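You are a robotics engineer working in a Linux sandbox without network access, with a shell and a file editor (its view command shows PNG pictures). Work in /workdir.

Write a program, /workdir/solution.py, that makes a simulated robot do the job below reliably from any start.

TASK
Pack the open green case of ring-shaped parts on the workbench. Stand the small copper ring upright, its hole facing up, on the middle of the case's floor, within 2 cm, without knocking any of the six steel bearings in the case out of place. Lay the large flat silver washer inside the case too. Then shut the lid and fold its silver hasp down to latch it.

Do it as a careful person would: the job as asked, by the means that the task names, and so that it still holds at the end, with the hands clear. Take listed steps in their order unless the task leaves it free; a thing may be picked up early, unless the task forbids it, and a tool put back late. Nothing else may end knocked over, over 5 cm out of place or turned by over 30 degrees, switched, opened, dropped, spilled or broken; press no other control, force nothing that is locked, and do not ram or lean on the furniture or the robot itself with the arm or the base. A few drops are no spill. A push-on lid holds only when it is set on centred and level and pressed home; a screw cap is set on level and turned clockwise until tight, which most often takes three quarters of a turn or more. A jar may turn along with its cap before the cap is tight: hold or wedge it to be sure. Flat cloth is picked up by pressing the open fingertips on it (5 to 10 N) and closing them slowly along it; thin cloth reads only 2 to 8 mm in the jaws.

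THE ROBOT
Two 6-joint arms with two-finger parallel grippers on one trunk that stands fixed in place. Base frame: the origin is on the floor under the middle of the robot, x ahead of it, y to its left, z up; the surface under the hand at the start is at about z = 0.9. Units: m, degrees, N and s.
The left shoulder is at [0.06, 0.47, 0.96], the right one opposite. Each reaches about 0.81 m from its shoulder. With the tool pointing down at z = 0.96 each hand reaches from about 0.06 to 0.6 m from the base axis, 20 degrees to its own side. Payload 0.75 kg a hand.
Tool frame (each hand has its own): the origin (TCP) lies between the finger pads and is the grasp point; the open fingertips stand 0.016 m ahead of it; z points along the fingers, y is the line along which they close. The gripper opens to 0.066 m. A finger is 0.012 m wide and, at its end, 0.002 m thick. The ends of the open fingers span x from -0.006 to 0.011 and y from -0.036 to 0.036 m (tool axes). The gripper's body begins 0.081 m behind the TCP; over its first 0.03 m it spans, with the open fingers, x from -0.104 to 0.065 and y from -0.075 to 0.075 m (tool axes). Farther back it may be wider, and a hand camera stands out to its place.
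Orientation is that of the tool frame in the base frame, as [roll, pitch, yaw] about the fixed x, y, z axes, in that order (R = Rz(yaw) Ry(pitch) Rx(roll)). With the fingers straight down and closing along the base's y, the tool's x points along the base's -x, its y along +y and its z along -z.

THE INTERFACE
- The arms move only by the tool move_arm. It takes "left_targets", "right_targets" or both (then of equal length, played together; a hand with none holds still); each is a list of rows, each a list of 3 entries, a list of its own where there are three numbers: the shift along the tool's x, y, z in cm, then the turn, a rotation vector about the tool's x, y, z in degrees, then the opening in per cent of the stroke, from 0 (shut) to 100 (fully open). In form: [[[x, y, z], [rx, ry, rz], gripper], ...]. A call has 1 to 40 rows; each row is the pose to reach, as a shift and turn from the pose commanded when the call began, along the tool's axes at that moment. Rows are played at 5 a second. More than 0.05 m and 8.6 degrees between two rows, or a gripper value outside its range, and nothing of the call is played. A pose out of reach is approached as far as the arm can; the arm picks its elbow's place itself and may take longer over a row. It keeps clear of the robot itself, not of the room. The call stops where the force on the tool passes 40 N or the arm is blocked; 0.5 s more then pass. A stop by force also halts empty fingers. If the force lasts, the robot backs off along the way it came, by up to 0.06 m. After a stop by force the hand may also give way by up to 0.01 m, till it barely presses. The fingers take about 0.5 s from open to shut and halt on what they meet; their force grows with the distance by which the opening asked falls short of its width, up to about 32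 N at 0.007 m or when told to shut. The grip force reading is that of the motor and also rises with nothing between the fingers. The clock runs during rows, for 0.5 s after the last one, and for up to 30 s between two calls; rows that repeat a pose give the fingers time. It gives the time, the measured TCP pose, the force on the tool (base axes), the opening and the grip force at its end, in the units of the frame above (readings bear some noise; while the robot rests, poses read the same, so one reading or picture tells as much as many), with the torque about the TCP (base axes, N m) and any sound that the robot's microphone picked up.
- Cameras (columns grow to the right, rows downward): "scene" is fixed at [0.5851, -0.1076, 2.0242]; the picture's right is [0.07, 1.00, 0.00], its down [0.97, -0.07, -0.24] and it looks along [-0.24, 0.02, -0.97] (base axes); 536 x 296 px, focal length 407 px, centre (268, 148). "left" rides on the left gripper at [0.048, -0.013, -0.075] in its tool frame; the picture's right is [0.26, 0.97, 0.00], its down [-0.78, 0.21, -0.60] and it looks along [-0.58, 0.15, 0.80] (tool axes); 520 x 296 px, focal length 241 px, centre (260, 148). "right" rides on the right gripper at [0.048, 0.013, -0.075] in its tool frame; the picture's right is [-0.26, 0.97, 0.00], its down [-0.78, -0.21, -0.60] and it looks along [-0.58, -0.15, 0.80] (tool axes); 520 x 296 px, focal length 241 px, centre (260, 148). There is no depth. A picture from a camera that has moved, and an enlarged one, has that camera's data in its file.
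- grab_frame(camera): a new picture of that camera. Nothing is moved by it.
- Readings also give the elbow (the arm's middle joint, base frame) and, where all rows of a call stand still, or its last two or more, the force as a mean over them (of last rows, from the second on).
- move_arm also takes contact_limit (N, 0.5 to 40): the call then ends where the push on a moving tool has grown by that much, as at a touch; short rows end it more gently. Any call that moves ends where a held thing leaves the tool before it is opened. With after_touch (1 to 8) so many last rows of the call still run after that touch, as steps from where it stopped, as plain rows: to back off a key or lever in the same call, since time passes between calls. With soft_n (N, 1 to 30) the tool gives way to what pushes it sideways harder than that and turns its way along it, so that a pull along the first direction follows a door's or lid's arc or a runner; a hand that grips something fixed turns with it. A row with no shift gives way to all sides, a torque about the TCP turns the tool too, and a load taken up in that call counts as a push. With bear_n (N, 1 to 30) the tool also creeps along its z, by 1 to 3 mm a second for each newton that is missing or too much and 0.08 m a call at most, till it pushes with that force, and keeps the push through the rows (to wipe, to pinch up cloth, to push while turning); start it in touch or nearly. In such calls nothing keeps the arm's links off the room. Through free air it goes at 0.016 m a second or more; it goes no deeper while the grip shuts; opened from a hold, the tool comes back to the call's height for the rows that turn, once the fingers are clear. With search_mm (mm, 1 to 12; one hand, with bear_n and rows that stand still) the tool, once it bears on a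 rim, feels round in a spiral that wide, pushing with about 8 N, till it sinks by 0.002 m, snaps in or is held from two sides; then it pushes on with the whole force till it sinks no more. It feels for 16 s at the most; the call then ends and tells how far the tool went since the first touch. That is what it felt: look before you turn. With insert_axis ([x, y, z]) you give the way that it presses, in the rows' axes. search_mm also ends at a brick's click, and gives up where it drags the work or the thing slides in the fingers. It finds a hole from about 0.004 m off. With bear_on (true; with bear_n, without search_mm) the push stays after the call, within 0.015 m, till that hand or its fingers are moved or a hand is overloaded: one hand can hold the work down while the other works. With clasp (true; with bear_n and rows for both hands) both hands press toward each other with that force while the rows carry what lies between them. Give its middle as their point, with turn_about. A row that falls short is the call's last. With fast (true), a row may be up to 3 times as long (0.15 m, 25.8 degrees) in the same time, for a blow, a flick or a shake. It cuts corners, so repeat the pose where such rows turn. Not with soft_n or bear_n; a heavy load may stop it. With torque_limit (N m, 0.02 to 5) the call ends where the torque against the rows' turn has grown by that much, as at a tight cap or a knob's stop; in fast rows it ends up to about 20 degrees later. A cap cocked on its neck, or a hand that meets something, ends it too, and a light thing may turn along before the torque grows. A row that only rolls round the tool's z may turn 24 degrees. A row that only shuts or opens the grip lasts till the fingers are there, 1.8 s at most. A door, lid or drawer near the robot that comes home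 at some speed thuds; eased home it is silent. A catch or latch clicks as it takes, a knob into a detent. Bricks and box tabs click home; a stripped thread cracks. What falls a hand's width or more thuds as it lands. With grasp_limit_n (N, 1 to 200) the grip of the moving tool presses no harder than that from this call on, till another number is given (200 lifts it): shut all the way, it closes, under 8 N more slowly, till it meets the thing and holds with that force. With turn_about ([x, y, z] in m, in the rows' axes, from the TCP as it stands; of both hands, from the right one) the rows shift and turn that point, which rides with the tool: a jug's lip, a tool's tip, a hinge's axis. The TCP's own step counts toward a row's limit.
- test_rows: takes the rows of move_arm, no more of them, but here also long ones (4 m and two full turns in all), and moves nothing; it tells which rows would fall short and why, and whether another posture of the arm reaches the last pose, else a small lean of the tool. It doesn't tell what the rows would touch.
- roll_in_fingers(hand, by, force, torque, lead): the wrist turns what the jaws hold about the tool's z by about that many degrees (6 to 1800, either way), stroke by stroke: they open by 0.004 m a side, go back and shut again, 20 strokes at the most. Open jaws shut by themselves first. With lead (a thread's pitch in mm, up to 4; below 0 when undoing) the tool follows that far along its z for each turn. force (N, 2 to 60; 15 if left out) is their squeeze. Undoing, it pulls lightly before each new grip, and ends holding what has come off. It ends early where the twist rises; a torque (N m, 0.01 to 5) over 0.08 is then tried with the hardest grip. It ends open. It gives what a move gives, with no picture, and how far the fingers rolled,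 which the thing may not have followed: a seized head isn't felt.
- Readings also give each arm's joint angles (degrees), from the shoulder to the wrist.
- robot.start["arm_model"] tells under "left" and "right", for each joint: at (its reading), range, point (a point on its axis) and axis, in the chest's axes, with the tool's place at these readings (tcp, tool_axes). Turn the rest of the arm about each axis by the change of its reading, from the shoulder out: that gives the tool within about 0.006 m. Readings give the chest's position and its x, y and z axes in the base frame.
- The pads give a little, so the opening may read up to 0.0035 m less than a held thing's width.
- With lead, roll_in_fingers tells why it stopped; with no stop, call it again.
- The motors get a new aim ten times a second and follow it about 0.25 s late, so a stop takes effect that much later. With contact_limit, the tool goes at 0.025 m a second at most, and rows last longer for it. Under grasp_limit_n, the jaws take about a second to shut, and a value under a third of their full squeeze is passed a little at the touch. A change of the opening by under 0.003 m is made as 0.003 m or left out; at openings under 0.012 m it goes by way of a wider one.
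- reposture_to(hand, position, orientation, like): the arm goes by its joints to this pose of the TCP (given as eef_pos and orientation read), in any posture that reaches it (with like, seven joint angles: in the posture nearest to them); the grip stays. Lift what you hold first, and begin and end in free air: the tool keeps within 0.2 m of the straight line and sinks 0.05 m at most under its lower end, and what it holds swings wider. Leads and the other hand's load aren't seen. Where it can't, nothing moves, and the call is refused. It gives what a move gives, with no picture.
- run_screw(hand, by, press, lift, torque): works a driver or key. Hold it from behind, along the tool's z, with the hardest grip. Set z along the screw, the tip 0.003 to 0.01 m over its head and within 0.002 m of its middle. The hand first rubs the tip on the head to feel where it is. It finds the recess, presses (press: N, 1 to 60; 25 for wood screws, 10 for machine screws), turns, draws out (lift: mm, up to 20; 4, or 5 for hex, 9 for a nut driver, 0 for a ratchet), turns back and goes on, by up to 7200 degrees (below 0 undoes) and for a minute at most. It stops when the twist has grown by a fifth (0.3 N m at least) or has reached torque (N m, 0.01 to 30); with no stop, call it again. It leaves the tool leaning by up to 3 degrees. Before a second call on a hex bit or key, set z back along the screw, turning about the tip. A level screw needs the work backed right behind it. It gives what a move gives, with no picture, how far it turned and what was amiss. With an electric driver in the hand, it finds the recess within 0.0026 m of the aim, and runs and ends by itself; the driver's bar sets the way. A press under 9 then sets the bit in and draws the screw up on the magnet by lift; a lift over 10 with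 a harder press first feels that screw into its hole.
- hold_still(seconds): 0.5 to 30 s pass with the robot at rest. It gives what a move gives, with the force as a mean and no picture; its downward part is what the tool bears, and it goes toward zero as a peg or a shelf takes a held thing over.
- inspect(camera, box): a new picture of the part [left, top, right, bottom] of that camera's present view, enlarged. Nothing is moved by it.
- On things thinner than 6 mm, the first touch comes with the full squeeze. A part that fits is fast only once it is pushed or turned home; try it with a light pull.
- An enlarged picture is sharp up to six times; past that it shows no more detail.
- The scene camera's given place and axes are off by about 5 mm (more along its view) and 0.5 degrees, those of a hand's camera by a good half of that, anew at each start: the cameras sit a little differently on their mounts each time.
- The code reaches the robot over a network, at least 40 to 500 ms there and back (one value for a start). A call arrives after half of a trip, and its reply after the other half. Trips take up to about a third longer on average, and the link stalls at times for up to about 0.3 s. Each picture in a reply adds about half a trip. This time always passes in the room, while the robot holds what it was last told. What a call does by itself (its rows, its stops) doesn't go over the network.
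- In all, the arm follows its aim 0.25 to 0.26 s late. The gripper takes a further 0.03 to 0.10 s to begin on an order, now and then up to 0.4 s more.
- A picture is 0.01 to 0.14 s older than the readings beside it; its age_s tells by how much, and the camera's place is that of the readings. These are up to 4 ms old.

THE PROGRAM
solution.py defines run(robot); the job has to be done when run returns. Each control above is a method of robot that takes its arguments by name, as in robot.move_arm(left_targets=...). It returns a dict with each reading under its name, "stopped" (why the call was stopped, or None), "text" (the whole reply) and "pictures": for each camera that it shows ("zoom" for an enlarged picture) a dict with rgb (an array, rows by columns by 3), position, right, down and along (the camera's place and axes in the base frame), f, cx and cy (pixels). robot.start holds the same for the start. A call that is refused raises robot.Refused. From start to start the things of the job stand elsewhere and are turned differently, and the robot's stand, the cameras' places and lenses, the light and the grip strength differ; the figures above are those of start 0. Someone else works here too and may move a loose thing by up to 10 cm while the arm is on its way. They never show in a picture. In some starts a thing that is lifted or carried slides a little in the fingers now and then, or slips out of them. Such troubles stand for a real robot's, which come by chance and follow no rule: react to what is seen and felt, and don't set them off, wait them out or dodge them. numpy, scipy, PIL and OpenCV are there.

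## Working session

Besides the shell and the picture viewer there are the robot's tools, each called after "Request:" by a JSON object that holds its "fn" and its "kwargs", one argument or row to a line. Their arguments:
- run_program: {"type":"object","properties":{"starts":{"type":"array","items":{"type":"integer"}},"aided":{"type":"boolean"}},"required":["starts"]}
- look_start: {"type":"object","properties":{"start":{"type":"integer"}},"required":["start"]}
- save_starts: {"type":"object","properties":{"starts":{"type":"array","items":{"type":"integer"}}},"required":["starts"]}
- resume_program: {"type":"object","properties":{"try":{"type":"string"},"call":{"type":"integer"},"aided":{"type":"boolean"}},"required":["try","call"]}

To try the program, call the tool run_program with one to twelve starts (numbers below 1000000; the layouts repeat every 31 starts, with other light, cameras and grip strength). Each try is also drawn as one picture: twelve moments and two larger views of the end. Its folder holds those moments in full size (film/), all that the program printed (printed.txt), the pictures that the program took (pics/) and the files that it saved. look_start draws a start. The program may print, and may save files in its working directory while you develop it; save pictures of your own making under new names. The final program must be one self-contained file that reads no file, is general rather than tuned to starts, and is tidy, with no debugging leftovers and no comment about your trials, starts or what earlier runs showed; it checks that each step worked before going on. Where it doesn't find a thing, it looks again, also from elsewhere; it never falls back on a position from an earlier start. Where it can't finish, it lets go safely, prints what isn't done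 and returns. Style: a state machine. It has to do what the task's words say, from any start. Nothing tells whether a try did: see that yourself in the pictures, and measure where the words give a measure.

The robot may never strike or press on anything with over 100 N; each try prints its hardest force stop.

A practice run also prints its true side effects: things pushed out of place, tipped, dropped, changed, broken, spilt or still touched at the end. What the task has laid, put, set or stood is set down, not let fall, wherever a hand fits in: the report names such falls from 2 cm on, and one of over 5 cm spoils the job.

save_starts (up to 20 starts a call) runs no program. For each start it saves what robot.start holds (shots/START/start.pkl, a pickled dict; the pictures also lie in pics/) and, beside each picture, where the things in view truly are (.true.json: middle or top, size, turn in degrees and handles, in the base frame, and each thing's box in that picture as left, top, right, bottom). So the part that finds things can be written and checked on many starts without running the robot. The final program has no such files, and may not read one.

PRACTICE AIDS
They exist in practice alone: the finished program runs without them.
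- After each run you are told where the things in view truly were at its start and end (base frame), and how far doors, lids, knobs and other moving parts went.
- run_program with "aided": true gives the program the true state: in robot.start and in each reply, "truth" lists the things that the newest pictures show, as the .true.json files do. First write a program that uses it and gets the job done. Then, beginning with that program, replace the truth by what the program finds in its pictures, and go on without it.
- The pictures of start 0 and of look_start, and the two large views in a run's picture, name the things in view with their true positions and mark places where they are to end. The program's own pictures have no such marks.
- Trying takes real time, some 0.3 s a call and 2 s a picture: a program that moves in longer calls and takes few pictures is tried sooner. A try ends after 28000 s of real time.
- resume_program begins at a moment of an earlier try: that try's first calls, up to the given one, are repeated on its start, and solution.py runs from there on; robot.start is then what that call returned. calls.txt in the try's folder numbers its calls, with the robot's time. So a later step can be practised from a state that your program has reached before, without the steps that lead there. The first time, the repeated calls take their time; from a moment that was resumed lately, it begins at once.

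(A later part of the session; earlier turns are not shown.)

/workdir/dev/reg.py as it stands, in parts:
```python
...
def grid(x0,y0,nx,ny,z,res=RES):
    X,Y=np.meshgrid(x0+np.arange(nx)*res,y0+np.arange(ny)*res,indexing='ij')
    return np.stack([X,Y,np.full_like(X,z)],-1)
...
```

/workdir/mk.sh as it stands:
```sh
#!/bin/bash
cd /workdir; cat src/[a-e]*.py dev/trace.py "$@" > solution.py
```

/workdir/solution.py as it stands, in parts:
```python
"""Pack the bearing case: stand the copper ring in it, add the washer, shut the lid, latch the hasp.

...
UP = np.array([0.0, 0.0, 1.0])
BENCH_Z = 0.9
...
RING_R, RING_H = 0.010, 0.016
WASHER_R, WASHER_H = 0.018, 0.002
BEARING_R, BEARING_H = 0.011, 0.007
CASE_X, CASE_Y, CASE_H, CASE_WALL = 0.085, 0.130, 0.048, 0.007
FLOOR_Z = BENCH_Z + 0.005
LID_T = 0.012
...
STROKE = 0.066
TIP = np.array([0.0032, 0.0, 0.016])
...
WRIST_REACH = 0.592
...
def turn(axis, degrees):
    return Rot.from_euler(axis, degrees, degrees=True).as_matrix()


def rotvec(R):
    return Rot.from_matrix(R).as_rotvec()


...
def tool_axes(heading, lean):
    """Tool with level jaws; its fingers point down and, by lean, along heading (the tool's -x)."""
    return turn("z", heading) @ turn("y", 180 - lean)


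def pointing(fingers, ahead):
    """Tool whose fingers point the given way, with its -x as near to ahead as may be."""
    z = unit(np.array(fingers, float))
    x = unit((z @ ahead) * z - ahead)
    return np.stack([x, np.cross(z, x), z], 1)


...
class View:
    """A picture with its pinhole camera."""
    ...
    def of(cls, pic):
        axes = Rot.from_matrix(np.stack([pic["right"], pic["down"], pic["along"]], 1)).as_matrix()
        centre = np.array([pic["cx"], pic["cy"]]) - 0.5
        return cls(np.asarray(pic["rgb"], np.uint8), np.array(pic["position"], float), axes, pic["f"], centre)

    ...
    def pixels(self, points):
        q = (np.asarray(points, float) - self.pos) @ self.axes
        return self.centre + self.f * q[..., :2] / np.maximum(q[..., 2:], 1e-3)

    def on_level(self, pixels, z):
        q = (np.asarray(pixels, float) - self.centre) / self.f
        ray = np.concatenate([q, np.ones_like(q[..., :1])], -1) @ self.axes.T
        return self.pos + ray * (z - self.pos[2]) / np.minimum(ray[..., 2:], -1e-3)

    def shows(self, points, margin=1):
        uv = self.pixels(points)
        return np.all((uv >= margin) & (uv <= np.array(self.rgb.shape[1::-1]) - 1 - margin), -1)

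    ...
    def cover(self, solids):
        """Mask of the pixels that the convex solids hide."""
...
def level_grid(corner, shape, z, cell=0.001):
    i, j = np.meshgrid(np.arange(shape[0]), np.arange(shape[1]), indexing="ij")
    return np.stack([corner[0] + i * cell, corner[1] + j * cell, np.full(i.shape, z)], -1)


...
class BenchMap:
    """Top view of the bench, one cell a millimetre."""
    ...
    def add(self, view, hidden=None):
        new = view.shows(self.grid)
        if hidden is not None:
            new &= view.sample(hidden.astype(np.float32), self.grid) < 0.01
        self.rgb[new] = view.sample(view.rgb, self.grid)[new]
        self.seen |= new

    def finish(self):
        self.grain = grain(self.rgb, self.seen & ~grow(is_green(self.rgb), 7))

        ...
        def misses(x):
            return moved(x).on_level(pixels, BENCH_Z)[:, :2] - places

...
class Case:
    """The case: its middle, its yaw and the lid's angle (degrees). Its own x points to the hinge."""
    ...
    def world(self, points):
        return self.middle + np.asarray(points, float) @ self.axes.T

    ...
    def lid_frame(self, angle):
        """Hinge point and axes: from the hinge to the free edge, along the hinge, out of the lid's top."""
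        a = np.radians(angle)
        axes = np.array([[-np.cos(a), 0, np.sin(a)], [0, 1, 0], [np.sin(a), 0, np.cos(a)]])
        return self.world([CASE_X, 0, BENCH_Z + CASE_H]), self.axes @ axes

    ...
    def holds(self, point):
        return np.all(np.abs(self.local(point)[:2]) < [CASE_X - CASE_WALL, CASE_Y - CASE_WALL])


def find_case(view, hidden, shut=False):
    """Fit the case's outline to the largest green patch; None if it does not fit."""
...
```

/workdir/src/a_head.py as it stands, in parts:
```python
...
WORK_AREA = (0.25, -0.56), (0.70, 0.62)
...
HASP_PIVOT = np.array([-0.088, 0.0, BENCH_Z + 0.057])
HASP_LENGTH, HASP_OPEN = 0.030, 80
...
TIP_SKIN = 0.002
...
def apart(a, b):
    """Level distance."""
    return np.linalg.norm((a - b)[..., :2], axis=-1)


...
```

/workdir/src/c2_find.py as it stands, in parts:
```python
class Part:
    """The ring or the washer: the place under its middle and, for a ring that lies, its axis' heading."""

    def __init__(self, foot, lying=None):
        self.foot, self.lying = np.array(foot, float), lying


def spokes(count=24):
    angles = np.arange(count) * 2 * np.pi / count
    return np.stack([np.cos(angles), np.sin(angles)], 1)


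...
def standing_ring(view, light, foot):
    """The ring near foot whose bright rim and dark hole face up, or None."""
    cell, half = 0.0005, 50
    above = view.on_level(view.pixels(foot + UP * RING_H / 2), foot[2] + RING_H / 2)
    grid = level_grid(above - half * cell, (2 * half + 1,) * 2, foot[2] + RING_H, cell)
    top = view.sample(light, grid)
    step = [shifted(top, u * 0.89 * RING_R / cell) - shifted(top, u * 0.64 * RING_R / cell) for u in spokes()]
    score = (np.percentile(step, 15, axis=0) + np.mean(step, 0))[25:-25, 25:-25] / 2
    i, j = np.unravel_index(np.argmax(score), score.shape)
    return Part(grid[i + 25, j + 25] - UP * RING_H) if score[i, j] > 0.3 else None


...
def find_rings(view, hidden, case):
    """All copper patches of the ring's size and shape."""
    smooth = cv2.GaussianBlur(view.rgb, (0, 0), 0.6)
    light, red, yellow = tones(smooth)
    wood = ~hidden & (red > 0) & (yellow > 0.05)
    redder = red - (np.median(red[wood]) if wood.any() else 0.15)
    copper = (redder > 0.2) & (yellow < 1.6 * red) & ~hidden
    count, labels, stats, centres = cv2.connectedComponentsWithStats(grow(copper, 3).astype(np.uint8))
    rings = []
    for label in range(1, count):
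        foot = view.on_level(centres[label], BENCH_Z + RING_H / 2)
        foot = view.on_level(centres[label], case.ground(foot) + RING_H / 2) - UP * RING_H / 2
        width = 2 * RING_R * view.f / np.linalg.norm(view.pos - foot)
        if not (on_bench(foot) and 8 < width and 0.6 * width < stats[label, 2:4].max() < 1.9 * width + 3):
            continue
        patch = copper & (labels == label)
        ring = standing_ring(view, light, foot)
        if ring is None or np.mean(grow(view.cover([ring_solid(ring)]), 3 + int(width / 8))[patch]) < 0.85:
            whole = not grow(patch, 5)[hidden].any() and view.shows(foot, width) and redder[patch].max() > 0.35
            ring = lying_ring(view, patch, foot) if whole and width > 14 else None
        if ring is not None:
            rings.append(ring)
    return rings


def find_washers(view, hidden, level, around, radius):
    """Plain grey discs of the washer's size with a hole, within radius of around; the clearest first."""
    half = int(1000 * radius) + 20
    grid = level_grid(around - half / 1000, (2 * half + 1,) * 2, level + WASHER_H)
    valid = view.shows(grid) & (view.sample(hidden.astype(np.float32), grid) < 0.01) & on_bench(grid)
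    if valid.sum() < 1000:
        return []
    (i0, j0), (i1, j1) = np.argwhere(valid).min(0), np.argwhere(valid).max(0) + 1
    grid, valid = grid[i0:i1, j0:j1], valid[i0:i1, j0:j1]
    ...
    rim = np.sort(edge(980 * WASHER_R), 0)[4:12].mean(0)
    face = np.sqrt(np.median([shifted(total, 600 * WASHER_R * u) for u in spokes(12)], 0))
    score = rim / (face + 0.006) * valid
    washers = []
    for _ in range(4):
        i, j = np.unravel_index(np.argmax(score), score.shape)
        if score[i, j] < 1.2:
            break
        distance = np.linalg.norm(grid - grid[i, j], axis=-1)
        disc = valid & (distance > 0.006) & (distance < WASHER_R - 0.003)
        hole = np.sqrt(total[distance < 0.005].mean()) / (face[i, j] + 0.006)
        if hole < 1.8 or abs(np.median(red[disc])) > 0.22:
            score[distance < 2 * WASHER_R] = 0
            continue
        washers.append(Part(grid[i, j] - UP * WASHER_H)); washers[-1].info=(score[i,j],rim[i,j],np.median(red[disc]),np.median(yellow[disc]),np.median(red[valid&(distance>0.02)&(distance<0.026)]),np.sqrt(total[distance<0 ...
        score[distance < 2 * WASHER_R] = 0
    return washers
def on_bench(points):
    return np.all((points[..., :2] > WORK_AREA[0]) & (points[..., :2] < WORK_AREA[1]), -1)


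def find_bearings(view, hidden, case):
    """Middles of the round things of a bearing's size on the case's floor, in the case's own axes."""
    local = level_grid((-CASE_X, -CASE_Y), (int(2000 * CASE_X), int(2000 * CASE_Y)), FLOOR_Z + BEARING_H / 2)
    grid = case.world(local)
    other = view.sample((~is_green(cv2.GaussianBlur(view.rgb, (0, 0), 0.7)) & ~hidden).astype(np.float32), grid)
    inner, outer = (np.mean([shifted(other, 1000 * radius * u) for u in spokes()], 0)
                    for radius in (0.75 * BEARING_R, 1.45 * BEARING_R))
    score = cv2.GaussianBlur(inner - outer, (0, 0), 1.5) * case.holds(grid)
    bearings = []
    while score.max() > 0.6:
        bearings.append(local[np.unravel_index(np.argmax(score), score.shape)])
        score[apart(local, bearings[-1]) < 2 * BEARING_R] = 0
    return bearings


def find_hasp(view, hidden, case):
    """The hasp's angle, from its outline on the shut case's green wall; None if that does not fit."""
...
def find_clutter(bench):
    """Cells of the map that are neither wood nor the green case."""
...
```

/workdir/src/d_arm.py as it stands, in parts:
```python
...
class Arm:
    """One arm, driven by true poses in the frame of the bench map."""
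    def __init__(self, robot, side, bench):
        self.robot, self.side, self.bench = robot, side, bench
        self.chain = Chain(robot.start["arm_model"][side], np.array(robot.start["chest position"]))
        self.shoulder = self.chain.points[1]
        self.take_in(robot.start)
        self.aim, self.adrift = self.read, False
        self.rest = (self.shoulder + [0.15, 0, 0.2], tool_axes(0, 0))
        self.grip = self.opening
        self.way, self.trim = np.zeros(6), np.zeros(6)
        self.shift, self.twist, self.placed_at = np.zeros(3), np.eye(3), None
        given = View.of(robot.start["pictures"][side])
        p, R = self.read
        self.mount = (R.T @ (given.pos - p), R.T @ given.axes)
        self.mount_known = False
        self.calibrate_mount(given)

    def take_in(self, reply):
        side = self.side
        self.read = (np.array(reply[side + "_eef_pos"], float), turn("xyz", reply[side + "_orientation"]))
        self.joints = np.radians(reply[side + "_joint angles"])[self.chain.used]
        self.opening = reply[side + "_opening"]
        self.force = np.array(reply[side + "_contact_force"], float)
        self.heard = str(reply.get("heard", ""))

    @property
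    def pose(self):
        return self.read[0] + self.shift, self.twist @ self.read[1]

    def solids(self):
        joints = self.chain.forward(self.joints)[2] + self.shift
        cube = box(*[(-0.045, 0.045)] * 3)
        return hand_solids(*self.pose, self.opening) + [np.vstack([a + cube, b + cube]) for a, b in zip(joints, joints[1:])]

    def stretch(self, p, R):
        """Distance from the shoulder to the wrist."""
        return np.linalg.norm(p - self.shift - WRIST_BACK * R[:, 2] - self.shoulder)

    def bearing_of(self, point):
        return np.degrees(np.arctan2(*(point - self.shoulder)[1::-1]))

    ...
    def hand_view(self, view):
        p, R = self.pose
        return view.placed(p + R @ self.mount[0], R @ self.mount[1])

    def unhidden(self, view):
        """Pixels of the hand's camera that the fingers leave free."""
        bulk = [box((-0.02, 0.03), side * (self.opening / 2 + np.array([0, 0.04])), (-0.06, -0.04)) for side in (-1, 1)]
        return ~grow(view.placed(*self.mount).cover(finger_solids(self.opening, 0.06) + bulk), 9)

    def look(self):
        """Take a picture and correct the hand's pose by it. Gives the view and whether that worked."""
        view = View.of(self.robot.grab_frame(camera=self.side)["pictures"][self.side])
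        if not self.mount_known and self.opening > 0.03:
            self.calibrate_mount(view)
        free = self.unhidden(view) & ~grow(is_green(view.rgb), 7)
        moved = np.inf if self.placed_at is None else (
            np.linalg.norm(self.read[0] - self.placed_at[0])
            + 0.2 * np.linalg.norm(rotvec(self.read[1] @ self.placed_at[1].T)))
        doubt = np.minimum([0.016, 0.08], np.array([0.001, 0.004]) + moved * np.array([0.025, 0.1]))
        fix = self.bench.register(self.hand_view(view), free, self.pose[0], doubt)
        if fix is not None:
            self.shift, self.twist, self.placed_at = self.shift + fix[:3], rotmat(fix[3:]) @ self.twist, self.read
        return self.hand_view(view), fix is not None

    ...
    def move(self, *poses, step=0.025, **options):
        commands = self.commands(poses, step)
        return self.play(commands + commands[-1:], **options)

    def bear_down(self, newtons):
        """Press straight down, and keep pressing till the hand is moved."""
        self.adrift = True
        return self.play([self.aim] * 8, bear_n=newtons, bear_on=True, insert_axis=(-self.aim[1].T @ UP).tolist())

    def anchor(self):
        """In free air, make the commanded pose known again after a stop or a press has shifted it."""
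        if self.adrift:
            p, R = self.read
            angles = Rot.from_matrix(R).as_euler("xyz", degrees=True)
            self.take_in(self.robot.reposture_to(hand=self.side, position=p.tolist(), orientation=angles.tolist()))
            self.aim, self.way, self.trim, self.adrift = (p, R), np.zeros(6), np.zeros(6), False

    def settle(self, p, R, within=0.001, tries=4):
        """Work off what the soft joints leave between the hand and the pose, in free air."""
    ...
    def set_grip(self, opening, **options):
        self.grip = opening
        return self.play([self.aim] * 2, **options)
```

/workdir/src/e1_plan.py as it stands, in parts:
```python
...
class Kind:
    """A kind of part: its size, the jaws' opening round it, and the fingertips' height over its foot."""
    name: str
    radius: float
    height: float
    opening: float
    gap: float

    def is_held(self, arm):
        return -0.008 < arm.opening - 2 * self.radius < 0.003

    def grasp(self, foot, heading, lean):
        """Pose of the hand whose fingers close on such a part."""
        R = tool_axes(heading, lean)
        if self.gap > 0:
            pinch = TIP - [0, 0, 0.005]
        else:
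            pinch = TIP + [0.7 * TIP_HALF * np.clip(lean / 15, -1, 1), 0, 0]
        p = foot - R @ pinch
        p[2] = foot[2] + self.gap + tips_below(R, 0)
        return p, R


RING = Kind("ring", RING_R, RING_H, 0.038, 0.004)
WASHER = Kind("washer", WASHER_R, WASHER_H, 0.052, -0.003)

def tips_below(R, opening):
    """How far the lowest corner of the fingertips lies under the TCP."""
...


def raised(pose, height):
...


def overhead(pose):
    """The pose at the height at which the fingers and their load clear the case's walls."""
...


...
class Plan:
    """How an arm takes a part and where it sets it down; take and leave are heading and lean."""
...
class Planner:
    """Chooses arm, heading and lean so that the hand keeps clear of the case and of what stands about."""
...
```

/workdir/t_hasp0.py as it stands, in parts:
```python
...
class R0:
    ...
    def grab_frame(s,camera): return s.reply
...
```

```bash
cd /workdir && cat > src/e2_job.py <<'E'
# ---------------------------------------------------------------- the job

class GiveUp(Exception):
    """The job cannot be finished."""


class Job:
    """State machine. Each state looks whether its goal holds, works on it if not, and names the next state."""
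    STEPS = {"survey": "survey the bench", "place_ring": "stand the ring in the case",
             "place_washer": "lay the washer in the case", "shut_lid": "shut the lid", "latch": "latch the hasp"}
    TRIES = {"survey": 2, "place_ring": 12, "place_washer": 10, "shut_lid": 5, "latch": 4}

    def __init__(self, robot):
        self.robot, self.bench = robot, BenchMap()
        self.left, self.right = self.arms = [Arm(robot, side, self.bench) for side in ("left", "right")]
        self.eye = View.of(robot.start["pictures"]["scene"])
        self.case = self.back = self.clutter = None
        self.bearings, self.misses = [], []
        self.parts, self.laid = {}, set()
        self.tries = dict.fromkeys(self.TRIES, 0)

    def run(self):
        state = "survey"
        try:
            while state is not None:
                self.tries[state] += 1
                if self.tries[state] > self.TRIES[state]:
                    raise GiveUp("it did not work in several tries")
                try:
                    state = getattr(self, state)()
                except self.robot.Refused:
                    self.let_go()
        except GiveUp as reason:
            self.let_go()
            steps = list(self.STEPS.values())
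            print(f"Not done ({reason}): " + ", ".join(steps[steps.index(self.STEPS[state]):]))
        else:
            print("Done: the ring and the washer are in the case, the lid is shut and the hasp is latched.")

    # ------------------------------------------------------------ states

    def survey(self):
        for arm in self.arms:
            self.park(arm)
        tiles = list(self.tiles())
        for view, hidden in tiles:
            self.bench.add(view, hidden)
        self.bench.finish()
        self.clutter = find_clutter(self.bench)
        self.locate_case()
        self.back = self.case.middle[0] + CASE_X + 0.015
        self.bearings = find_bearings(*self.zoom_on(self.case.world([0, 0, FLOOR_Z]), 3), self.case)
        for kind in (RING, WASHER):
            self.note(kind, self.likeliest(kind, tiles))
        for arm in self.arms:
            self.align(arm)
        return "place_ring"

    def place_ring(self):
        ring = self.locate(RING)
        goal = self.case.world([0, 0, FLOOR_Z])
        if ring.lying is None and apart(ring.foot, goal) < 0.012 and self.is_laid(RING, "place_ring"):
            return "place_washer"
        self.transfer(RING, goal)
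        return "place_ring"

    def place_washer(self):
        washer = self.locate(WASHER)
        if not (self.case.holds(washer.foot) and self.is_laid(WASHER, "place_washer")):
            self.transfer(WASHER, self.washer_spot())
            return "place_washer"
        ring = self.locate(RING)
        if ring.lying is not None or apart(ring.foot, self.case.middle) > 0.015:
            return "place_ring"
        self.check_bearings()
        return "shut_lid"

    def shut_lid(self):
        self.locate_case()
        if self.case.lid < 30:
            return "latch"
        self.lower_lid(self.right)
        self.park(self.right)
        return "shut_lid"

    def latch(self):
        self.locate_case(shut=True)
        latched = self.hold_lid(self.right) and self.fold_hasp(self.left)
        self.let_go()
        return None if latched else "latch"

    # ------------------------------------------------------------ looking

    def zoom(self, middle, times):
        """An enlarged picture of the scene camera, and what the arms hide of it."""
        size = np.array(self.eye.rgb.shape[1::-1])
        half = size / times / 2
        middle = np.clip(middle, half, size - half)
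        frame = np.r_[middle - half, middle + half].round().astype(int).tolist()
        view = View.of(self.robot.inspect(camera="scene", box=frame)["pictures"]["zoom"])
        return view, view.cover(self.left.solids() + self.right.solids())

    def zoom_on(self, point, times):
        return self.zoom(self.eye.pixels(point), times)

    def tiles(self, times=2.75):
        """Overlapping enlarged pictures of all the bench that the scene camera shows."""
        size = np.array(self.eye.rgb.shape[1::-1])
        places = self.bench.grid[::10, ::10]
        wanted = self.eye.pixels(places[on_bench(places, 0.06)])
        for step in np.ndindex(3, 3):
            middle = size / times / 2 + np.array(step) * (size - size / times) / 2
            if np.all(np.abs(wanted - middle) < size / 6, 1).sum() > 5:
                yield self.zoom(middle, times)

    def hand_views(self, near):
        """Pictures of the bench from above through the hands, first by the arm nearer to that point."""
        for arm in sorted(self.arms, key=lambda arm: apart(arm.shoulder, near)):
            for x, lean, share in ((0.3, 0, 0.85), (0.38, 15, 0.8), (0.38, 15, 0.5), (0.3, 0, 0.45), (0.34, 20, 0.15)):
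                arm.grip = STROKE
                if arm.move((np.array([x, share * arm.shoulder[1], BENCH_Z + 0.17]), tool_axes(0, lean))):
                    yield self.hand_look(arm)
            self.park(arm)

    @staticmethod
    def hand_look(arm):
        view = arm.look()
        return view, ~arm.unhidden(view)

    def locate_case(self, shut=False):
        """Find the case anew: near where it was, in the whole scene, else through the hands."""
        if self.case is not None and self.refit_case(shut):
            return
        whole = View.of(self.robot.grab_frame(camera="scene")["pictures"]["scene"])
        case = find_case(whole, whole.cover(self.left.solids() + self.right.solids()), shut)
        if case is not None:
            self.case = case
            self.refit_case(shut)
            return
        views = self.hand_views(np.zeros(3))
        self.case = next(filter(None, (find_case(view, hidden, shut) for view, hidden in views)), None)
        self.let_go()
        if self.case is None:
            raise GiveUp("the case was not found")

    def refit_case(self, shut=False, unless_within=0.0):
        """Measure the case again and take that over, unless it has moved less than given. True if taken."""
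        case = find_case(*self.zoom_on(self.case.world([0.02, 0, BENCH_Z + 0.06]), 1.8), shut)
        if case is None or apart(case.middle, self.case.middle) < unless_within:
            return False
        self.case = case
        return True

    def sightings(self, kind, view, hidden, near=None):
        """The parts of that kind in the picture; with near, only those close to that part."""
        if kind is RING:
            found = find_rings(view, hidden, self.case)
        elif near is None:
            found = find_washers(view, hidden, self.case, self.case.middle + BENCH_Z * UP, BENCH_Z, 0.7)
        else:
            found = find_washers(view, hidden, self.case, near.foot, near.foot[2], 0.03)
        return [part for part in found if near is None or apart(part.foot, near.foot) < 0.025]

    def missed_at(self, part):
        return sum(apart(part.foot, foot) < 0.012 for foot in self.misses)

    def likeliest(self, kind, views):
        found = [part for view, hidden in views for part in self.sightings(kind, view, hidden)]
        for part in sorted(found, key=lambda part: (self.missed_at(part), part.lying is not None, -part.clarity)):
            confirmed = self.confirm(kind, part)
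            if confirmed is not None:
                return confirmed
        return None

    def confirm(self, kind, part):
        """The part as the closest picture of the scene camera shows it, or None."""
        if not self.eye.shows(part.foot):
            return None
        return next(iter(self.sightings(kind, *self.zoom_on(part.foot, 6), near=part)), None)

    def note(self, kind, part):
        self.parts.pop(kind, None)
        if part is not None:
            self.parts[kind] = part

    def locate(self, kind):
        """Find the case and the part anew: where it was, all over the scene, else through the hands."""
        self.locate_case()
        last = self.parts.get(kind)
        part = None if last is None or self.missed_at(last) else self.confirm(kind, last)
        part = part or self.likeliest(kind, self.tiles())
        if part is None or self.missed_at(part) > 1:
            near = last.foot if last is not None else self.right.shoulder if kind is RING else self.left.shoulder
            found = (seen for view in self.hand_views(near) for seen in self.sightings(kind, *view))
            part = next((seen for seen in found if self.missed_at(seen) < 2), part)
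            self.let_go()
        if part is None:
            raise GiveUp(f"the {kind.name} was not found")
        self.note(kind, part)
        return part

    def is_laid(self, kind, state):
        """A part that slipped into the case is taken up again and set down, as long as tries are left."""
        return kind in self.laid or self.tries[state] >= self.TRIES[state] - 2

    def check_bearings(self):
        now = find_bearings(*self.zoom_on(self.case.world([0, 0, FLOOR_Z]), 3), self.case)
        moved = sum(all(apart(was, bearing) > 0.008 for bearing in now) for was in self.bearings)
        if moved:
            print(f"{moved} of the bearings are no longer seen in their places.")

    # ------------------------------------------------------------ moving about

    def travel(self, arm, pose):
        """Rise, and go to the pose by the lane in front of the open lid. A stop is tried again once."""
        lane = np.inf if self.case is None else self.case.middle[0] - 0.05
        for _ in range(2):
            gripping = arm.is_gripping
            high = overhead(arm.pose)
            way = [(np.r_[lane, p[1:]], R) for p, R in (high, pose) if p[0] > lane] + [pose]
            if high[0][2] - arm.pose[0][2] < 0.01 or arm.move(high, step=0.015):
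                arm.anchor()
                if arm.move(*way, step=0.03):
                    return True
            if gripping and not arm.is_gripping:
                break
        return False

    def park(self, arm):
        if np.linalg.norm(arm.read[0] - arm.rest[0]) > 0.04:
            self.travel(arm, (arm.rest[0] + arm.shift, arm.rest[1]))

    def let_go(self):
        """Set down whatever is held, and take both hands out of the way."""
        for arm in self.arms:
            try:
                if arm.is_gripping:
                    p, R = arm.pose
                    ground = BENCH_Z if self.case is None else self.case.ground(p)
                    arm.move((np.r_[p[:2], ground + tips_below(R, arm.opening)], R), step=0.008)
                    arm.set_grip(arm.opening + 0.01)
                self.park(arm)
            except self.robot.Refused:
                print(f"The {arm.side} arm could not be taken back.")

    def align(self, arm):
        """Look at the bench beside the case till the hand knows its true pose."""
        for aside in (0.22, 0.32, 0.12):
            p = np.array([0.3, self.case.middle[1] + np.sign(arm.shoulder[1]) * aside, BENCH_Z + 0.11])
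            if self.travel(arm, (p, tool_axes(arm.bearing_of(p) / 2, 5))):
                arm.look()
            if arm.placed_at is not None:
                break
        self.park(arm)

    # ------------------------------------------------------------ the ring and the washer

    def bits(self, kind):
        """The small things that the hand must not touch while it moves a part of that kind."""
        bits = [(self.case.world(bearing), BEARING_R, FLOOR_Z + BEARING_H) for bearing in self.bearings]
        return bits + [(part.foot, other.radius, part.foot[2] + other.height)
                       for other, part in self.parts.items() if other is not kind]

    def washer_spot(self):
        """The roomiest place on the case's long middle line, on the left arm's side if that is as good."""
        spots = self.case.world(level_grid((-0.004, -0.08), (5, 81), FLOOR_Z, 0.002).reshape(-1, 3))
        room = np.min([apart(spots, middle) - radius for middle, radius, _ in self.bits(WASHER)], 0)
        return spots[np.argmax(room - 0.05 * apart(spots, self.left.shoulder))]

    def transfer(self, kind, goal):
        part = self.parts[kind]
        plan = Planner(self.arms, self.case, self.back, self.clutter, self.bits(kind), kind, part).plan(goal)
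        if plan is None:
            raise GiveUp(f"no hand gets at the {kind.name}")
        if self.take(kind, part, plan):
            self.laid.discard(kind)
            self.note(kind, Part(plan.goal))
            if self.set_down(kind, plan):
                self.laid.add(kind)
        self.let_go()

    def take(self, kind, part, plan):
        """Come down on the part, looking on the way whether it is still there. True if the jaws hold it."""
        arm, pose = plan.arm, kind.grasp(part.foot, *plan.take)
        arm.grip = kind.opening
        if not self.travel(arm, overhead(pose)):
            return False
        arm.look()
        for height in kind.hovers:
            if not arm.move(raised(pose, height), step=0.015):
                return False
            seen = self.sightings(kind, *self.hand_look(arm), near=part)
            if seen and apart(seen[0].foot, part.foot) < 0.008:
                pose = kind.grasp(seen[0].foot, *plan.take)
            elif seen or not self.missed_at(part) and height == kind.hovers[0]:
                self.misses.append(part.foot)
                return False
        if not (arm.settle(*raised(pose, kind.hovers[-1] - 0.002)) and arm.move(pose, step=0.004)):
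            return False
        arm.set_grip(0.0)
        if not kind.is_held(arm):
            self.misses.append(part.foot)
            arm.set_grip(kind.opening)
            return False
        return True

    def set_down(self, kind, plan):
        """Carry the part to the plan's goal, which follows the case, and let go on the ground."""
        arm, inside, local = plan.arm, self.case.holds(plan.goal), self.case.local(plan.goal)
        for _ in range(3):
            goal = self.case.world(local) if inside else plan.goal
            pose = kind.grasp(goal, *plan.leave)
            if not (self.travel(arm, overhead(pose)) and kind.is_held(arm)):
                return False
            if not (inside and self.refit_case(unless_within=0.008)):
                break
        self.note(kind, Part(goal))
        arm.look()
        if not (arm.move(raised(pose, 0.014), step=0.012) and arm.settle(*raised(pose, 0.012), 0.002, 2)):
            return False
        arm.move(raised(pose, -0.003 * (kind.gap > 0)), step=0.004)
        held = kind.is_held(arm)
        arm.set_grip(2 * kind.radius + 0.008)
        return held

    # ------------------------------------------------------------ the lid and the hasp

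    def astride(self, angle, slant, depth=0.028):
        """Pose with the lid's right edge between the jaws; they tip from slant to a wedge as the lid comes down."""
        hinge, axes = self.case.lid_frame(angle)
        outward, across, top = axes.T
        tip, sway = (np.radians(np.interp(angle, (15, 70, 110), ends)) for ends in ((28, 0, -slant), (20, 5, 0)))
        R = pointing(np.cos(tip) * across - np.sin(tip) * top - np.tan(sway) * outward, -outward)
        return hinge + axes @ [0.135, -CASE_Y, LID_T / 2] - R @ (TIP - [0, 0, depth]), R

    def lower_lid(self, arm):
        """Guide the lid down between loose jaws, and draw the lower finger out over the rim."""
        loose, start = 0.042, self.case.lid
        slant = next((s for s in range(12, 40, 2) if arm.stretch(*self.astride(110, s)) < WRIST_REACH), 40)
        end = next(a for a in range(10, 45) if self.astride(a, slant)[0][2]
                   - tips_below(self.astride(a, slant)[1], loose) > BENCH_Z + CASE_H + 0.004)
        arm.grip = STROKE
        p, R = self.astride(start, slant, -0.04)
        if not (arm.move((p + self.case.axes @ [-0.06, -0.03, 0.02], R), step=0.03) and arm.move((p, R))):
            return
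        if self.refit_case(unless_within=0.008) or not arm.settle(p, R, 0.003, 2):
            return
        if arm.move(self.astride(start, slant), step=0.015):
            arm.grip = loose
            arm.move(*[self.astride(a, slant) for a in np.linspace(start, end, 25)[1:]], step=0.015)
        p, R = arm.pose
        arm.move((p + self.case.axes @ [0, -0.045, 0], R), step=0.005)
        arm.move((p + self.case.axes @ [0, -0.08, 0.06], R))

    def hold_lid(self, arm):
        """Press the lid home with shut fingers and keep the case from sliding. True if the lid is down."""
        spot = self.case.world([0, -0.06, BENCH_Z + CASE_H + LID_T])
        heading = turn("z", arm.bearing_of(spot) + 10)[:, 0]
        for lean in np.radians(range(25, 56, 3)):
            R = pointing(np.sin(lean) * heading - np.cos(lean) * UP, self.case.axes[:, 0])
            pose = (np.r_[(spot - R @ TIP)[:2], spot[2] + tips_below(R, 0)], R)
            if arm.stretch(*raised(pose, 0.03)) < WRIST_REACH - 0.015:
                break
        arm.grip = 0.0
        if not arm.move(raised(pose, 0.06), step=0.03) or self.refit_case(shut=True, unless_within=0.008):
            return False
        arm.move(raised(pose, -0.004), step=0.008)
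        arm.bear_down(14)
        return abs(arm.pose[0][2] - pose[0][2]) < 0.008

    def fold_hasp(self, arm):
        """Stroke the hasp down along its arc with shut fingertips, and press it home. True if it is seen down."""
        ahead, left = self.case.axes.T[:2]
        pivot, R = self.case.world(HASP_PIVOT), pointing(0.4 * ahead - 0.2 * left - 0.9 * UP, ahead)

        def touching(angle, off):
            plate = self.case.axes @ turn("y", angle)
            edge = TIP + [np.interp(angle, (0, HASP_OPEN), (-0.004, 0.002)), 0, TIP_SKIN]
            return pivot + plate @ [-off, 0, -0.0205] - R @ edge, R

        def seen_angle():
            arm.grip = STROKE
            arm.move((pivot - 0.075 * ahead + 0.045 * left + 0.035 * UP, turn("z", -20) @ R), step=0.03)
            return find_hasp(*self.hand_look(arm), self.case)

        angle = seen_angle()
        for overshoot in (0.009, 0.014):
            if angle is not None and angle < 5:
                break
            arm.grip = 0.0
            if not (arm.move(raised(touching(HASP_OPEN, 0.015), 0.02), touching(HASP_OPEN, 0.015))
                    and arm.settle(*touching(HASP_OPEN, 0.012), 0.002, 2)):
                return False
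            arm.move(*[touching(a, 0.002) for a in range(HASP_OPEN, -1, -16)], touching(0, -overshoot), step=0.003)
            arm.move(touching(0, 0.035), step=0.01)
            angle = seen_angle()
        return angle is not None and angle < 5


def run(robot):
    Job(robot).run()
E
python - <<'E'
s=open('src/e1_plan.py').read()
s=s.replace('''its size, the jaws' opening round it, and the fingertips' height over its foot."""''','''its size, the jaws' opening round it, the fingertips' height over its foot (below
    zero they press), and the heights over that from which the hand looks at it."""''').replace("    gap: float\n","    gap: float\n    hovers: tuple\n").replace('0.038, 0.004)','0.038, 0.004, (0.024,))').replace('0.052, -0.003)','0.052, -0.003, (0.035, 0.012))')
open('src/e1_plan.py','w').write(s)
s=open('src/d_arm.py').read()
s=s.replace('''    def solids(self):''','''    @property
    def is_gripping(self):
        return self.grip == 0 and self.opening > 0.006

    def solids(self):''').replace(' Gives the view and whether that worked."""',' """').replace('by it. """','by it, if it shows enough of the bench."""').replace('return self.hand_view(view), fix is not None','return self.hand_view(view)')
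open('src/d_arm.py','w').write(s)
s=open('src/c2_find.py').read()
s=s.replace('''lying=None):
        self.foot, self.lying = np.array(foot, float), lying''','''lying=None, clarity=0.0):
        self.foot, self.lying, self.clarity = np.array(foot, float), lying, clarity''')
s=s.replace('Part(grid[i + 25, j + 25] - UP * RING_H) if','Part(grid[i + 25, j + 25] - UP * RING_H, clarity=score[i, j]) if')
s=s.replace('def find_washers(view, hidden, level, around, radius):','def find_washers(view, hidden, case, around, level, radius):')
i,j=s.index('        distance = np.linalg.norm(grid - grid[i, j]'),s.index('def find_bearings')
s=s[:i]+'''        distance = apart(grid, grid[i, j])
        holed = np.sqrt(total[distance < 0.005].mean()) > 1.8 * (face[i, j] + 0.006)
        if holed and abs(np.median(red[valid & (distance < WASHER_R - 0.003)])) < 0.22:
            top = view.on_level(view.pixels(grid[i, j]), case.ground(grid[i, j]) + WASHER_H)
            washers.append(Part(top - UP * WASHER_H, clarity=score[i, j]))
        score[distance < 2 * WASHER_R] = 0
    return washers


'''+s[j:]
s=s.replace('''def spokes(''','''def on_bench(points, back_margin=0.0):
    return np.all((points[..., :2] > WORK_AREA[0]) & (points[..., :2] < np.subtract(WORK_AREA[1], (back_margin, 0))), -1)


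def spokes(''').replace('if not (on_bench(foot) and','if not (on_bench(foot, 0.06) and')
open('src/c2_find.py','w').write(s)
E
cat > dev/trace.py <<'E'


# ---- development only
import pickle as _pk, traceback as _tb
np.set_printoptions(precision=1, suppress=True, linewidth=170)
_T = []
def tr(*a): _T.append(' '.join(str(x) for x in a))
class Tap:
    def __init__(s, robot):
        s._r = robot; s.start = robot.start; s.Refused = robot.Refused; s.log = [('start', {}, robot.start)]; s.last = robot.start
    def __getattr__(s, name):
        def f(**k):
            try: r = getattr(s._r, name)(**k)
            except s.Refused as e: tr('   ! REFUSED', name, e); s.log.append((name, k, {'refused': str(e)})); raise
            s.log.append((name, k, r))
            if 't' in r: s.last = r
            odd = [l for l in r['text'].split('\n') if not l.startswith(('left_', 'right_', 'chest', 't:', 'taken', 'left joints', 'right joints')) and 'times; it has' not in l]
            if odd: tr('   !', len(s.log) - 1, odd)
            return r
        return f
    def save(s): _pk.dump(s.log, open('log.pkl', 'wb'))
def _f(x):
    if isinstance(x, Part): return 'Part(%s %s %.2f)' % (x.foot * 1000, x.lying if x.lying is None else round(x.lying), x.clarity)
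    if isinstance(x, Plan): return 'Plan(%.1f %s %s %s %s)' % (x.cost, x.arm.side, np.round(x.take), np.round(x.leave), x.goal * 1000)
    if isinstance(x, Case): return 'Case(%s %.1f %.1f)' % (x.middle[:2] * 1000, x.yaw, x.lid)
    if isinstance(x, Kind): return x.name
    if isinstance(x, list): return '[' + ', '.join(map(_f, x)) + ']'
    if isinstance(x, np.ndarray): return str(x * 1000)
    return str(x)
_tap = [None]
def _wrap(owner, name, extra=None):
    f = owner[name] if isinstance(owner, dict) else getattr(owner, name)
    def g(*a, **k):
        r = f(*a, **k); tr(len(_tap[0].log) - 1, 't%.0f' % _tap[0].last['t'], name, extra(a, r) if extra else _f(r)); return r
    if isinstance(owner, dict): owner[name] = g
    else: setattr(owner, name, g)
for _n in ('survey', 'place_ring', 'place_washer', 'shut_lid', 'latch', 'take', 'set_down', 'hold_lid', 'fold_hasp'): _wrap(Job, _n)
_wrap(Job, 'sightings', lambda a, r: a[1].name + ' ' + _f(r)); _wrap(Planner, 'plan')
for _n in ('find_case', 'find_hasp'): _wrap(globals(), _n)
_wrap(globals(), 'find_bearings', lambda a, r: [np.round(b[:2] * 1000).astype(int).tolist() for b in r])
_wrap(Arm, 'look', lambda a, r: '%s %s %s %s mount %s' % (a[0].side, a[0].placed_at is not None and a[0].placed_at[0] is a[0].read[0], a[0].shift * 1000, np.degrees(rotvec(a[0].twist)), a[0].mount_known))
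_wrap(Arm, 'move', lambda a, r: '%s %s to %s err %s %.1f F %s open %.1f' % (a[0].side[0], r, a[-1][0] * 1000, (a[0].pose[0] - a[-1][0]) * 1000, np.degrees(np.linalg.norm(rotvec(a[0].pose[1] @ a[-1][1].T))), a[0].force, a[0].opening * 1000))
_wrap(Arm, 'set_grip', lambda a, r: 'open %.1f' % (a[0].opening * 1000)); _wrap(Arm, 'bear_down', lambda a, r: '%s %s' % (a[0].pose[0] * 1000, a[0].force))
_run = run
def run(robot):
    _tap[0] = t = Tap(robot)
    try: _run(t)
    except Exception: tr(_tb.format_exc()); raise
    finally: t.save(); open('trace.txt', 'w').write('\n'.join(_T) + '\n')
E
./mk.sh && python -c "exec(open('solution.py').read())"
```

```text
(no output)
```

Request:
{"fn": "run_program", "kwargs": {
  "starts": [8,1],
  "aided": true
}}

```text
start 8: the program ran to its end; ended at 167 s after 112 calls; force stops 0; side effects: none; picture: runs/013_start8/film.png
truly, at the start (base frame, m): copper ferrule middle [0.387, -0.206, 0.908], turned -23.0 degrees; bearing case top [0.45, 0.05, 0.905], turned -90.0 degrees; ball bearing middle [0.41, 0.05, 0.908], turned -87.0 degrees; ball bearing middle [0.485, 0.05, 0.908], turned -95.0 degrees; fender washer middle [0.351, 0.29, 0.901], turned 83.0 degrees; bearing case lid middle [0.57, 0.049, 1.027], turned to 110.0 degrees (shut 0.0, open 110.0); bearing case hasp middle [0.606, 0.05, 1.125], turned to 80.0 degrees (shut 0.0, open 80.0); brass knob middle [0.4, -0.28, 0.913], turned 0.0 degrees; moisture meter switch middle [0.577, 0.421, 0.93], slid to -0.0 (shut 0.0, open 0.012); moisture meter middle [0.569, 0.468, 0.913], turned 100.0 degrees; started nail middle [0.62, -0.35, 0.975], slid to 0.0 (shut 0.0, open 0.025); cordless driver chuck middle [0.63, 0.276, 1.094], turned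 to -0.0 degrees (shut 0.0, open 360.0); walnut serving board middle [0.63, -0.56, 0.91], turned 90.0 degrees; bar clamp middle [0.6, 0.759, 0.912], turned 0.0 degrees; ball bearing middle [0.41, 0.13, 0.908], turned -93.0 degrees; shelf beam middle [0.62, -0.27, 0.93], turned 90.0 degrees
truly, at the end (base frame, m): bearing case lid middle [0.437, 0.006, 0.954], turned to -0.0 degrees (shut 0.0, open 110.0); bearing case hasp middle [0.349, 0.008, 0.94], turned to 0.1 degrees (shut 0.0, open 80.0); brass knob middle [0.4, -0.28, 0.913], turned 0.0 degrees; moisture meter switch middle [0.577, 0.421, 0.93], slid to -0.0 (shut 0.0, open 0.012); moisture meter middle [0.569, 0.468, 0.913], turned 100.0 degrees
truly, parts that move: bearing case lid turns from 0 (shut) to 110 (open) degrees: 110 at the start, -0 to 110 on the way, -0 at the end; bearing case hasp turns from 0 (shut) to 80 (open) degrees: 80 at the start, -0 to 80 on the way, 0.1 at the end; moisture meter switch slides from 0 (shut) to 12 (open) mm: -0 at the start, -0 to -0 on the way, -0 at the end; started nail slides from 0 (shut) to 25 (open) mm: 0 at the start, 0 to 0 on the way, 0 at the end; cordless driver chuck turns from 0 (shut) to 360 (open) degrees: -0 at the start, -0 to -0 on the way, -0 at the end; old nail slides from 0 (shut) to 25 (open) mm: 16 at the start, 16 to 16 on the way, 16 at the end
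Done: the ring and the washer are in the case, the lid is shut and the hasp is latched.

start 1: the program ran to its end; ended at 334 s after 226 calls; force stops 0; side effects: none; picture: runs/013_start1/film.png
truly, at the start (base frame, m): bearing case top [0.45, -0.05, 0.905], turned -90.0 degrees; ball bearing middle [0.41, -0.05, 0.908], turned -87.0 degrees; ball bearing middle [0.485, -0.05, 0.908], turned -95.0 degrees; fender washer middle [0.538, 0.236, 0.901], turned -120.0 degrees; bearing case lid middle [0.57, -0.051, 1.027], turned to 110.0 degrees (shut 0.0, open 110.0); bearing case hasp middle [0.606, -0.05, 1.125], turned to 80.0 degrees (shut 0.0, open 80.0); brass knob middle [0.4, -0.38, 0.913], turned 0.0 degrees; started nail middle [0.62, -0.45, 0.975], slid to 0.0 (shut 0.0, open 0.025); bar clamp middle [0.6, 0.659, 0.912], turned 0.0 degrees; moisture meter middle [0.569, 0.368, 0.913], turned 100.0 degrees; moisture meter switch middle [0.577, 0.321, 0.93], slid to -0.0 (shut 0.0, open 0.012); bar clamp jaw middle [0.555, 0.656, 0.912], slid to -0.0 (shut 0.0, open 0.16); shelf beam middle [0.62, -0.37, 0.93], turned 90.0 degrees; bar clamp pad middle [0.547, 0.69, 0.912], slid to 0.0 (shut 0.0, open 0.024); ball bearing middle [0.41, -0.13, 0.908], turned -95.0 degrees; cordless driver chuck middle [0.63, 0.176, 1.094], turned to -0.0 degrees (shut 0.0, open 360.0)
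truly, at the end (base frame, m): bearing case lid middle [0.437, -0.087, 0.954], turned to -0.0 degrees (shut 0.0, open 110.0); bearing case hasp middle [0.349, -0.088, 0.94], turned to -0.0 degrees (shut 0.0, open 80.0); brass knob middle [0.4, -0.38, 0.913], turned 0.0 degrees; bar clamp middle [0.6, 0.659, 0.912], turned 0.0 degrees; moisture meter middle [0.569, 0.368, 0.913], turned 100.0 degrees
truly, parts that move: bearing case lid turns from 0 (shut) to 110 (open) degrees: 110 at the start, -0 to 110 on the way, -0 at the end; bearing case hasp turns from 0 (shut) to 80 (open) degrees: 80 at the start, -0 to 80 on the way, -0 at the end; started nail slides from 0 (shut) to 25 (open) mm: 0 at the start, 0 to 0 on the way, 0 at the end; moisture meter switch slides from 0 (shut) to 12 (open) mm: -0 at the start, -0 to -0 on the way, -0 at the end; bar clamp jaw slides from 0 (shut) to 160 (open) mm: -0 at the start, -0 to -0 on the way, -0 at the end; bar clamp pad slides from 0 (shut) to 24 (open) mm: 0 at the start, 0 to 0 on the way, 0 at the end; cordless driver chuck turns from 0 (shut) to 360 (open) degrees: -0 at the start, -0 to -0 on the way, -0 at the end; old nail slides from 0 (shut) to 25 (open) mm: 16 at the start, 16 to 16 on the way, 16 at the end
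Done: the ring and the washer are in the case, the lid is shut and the hasp is latched.
```

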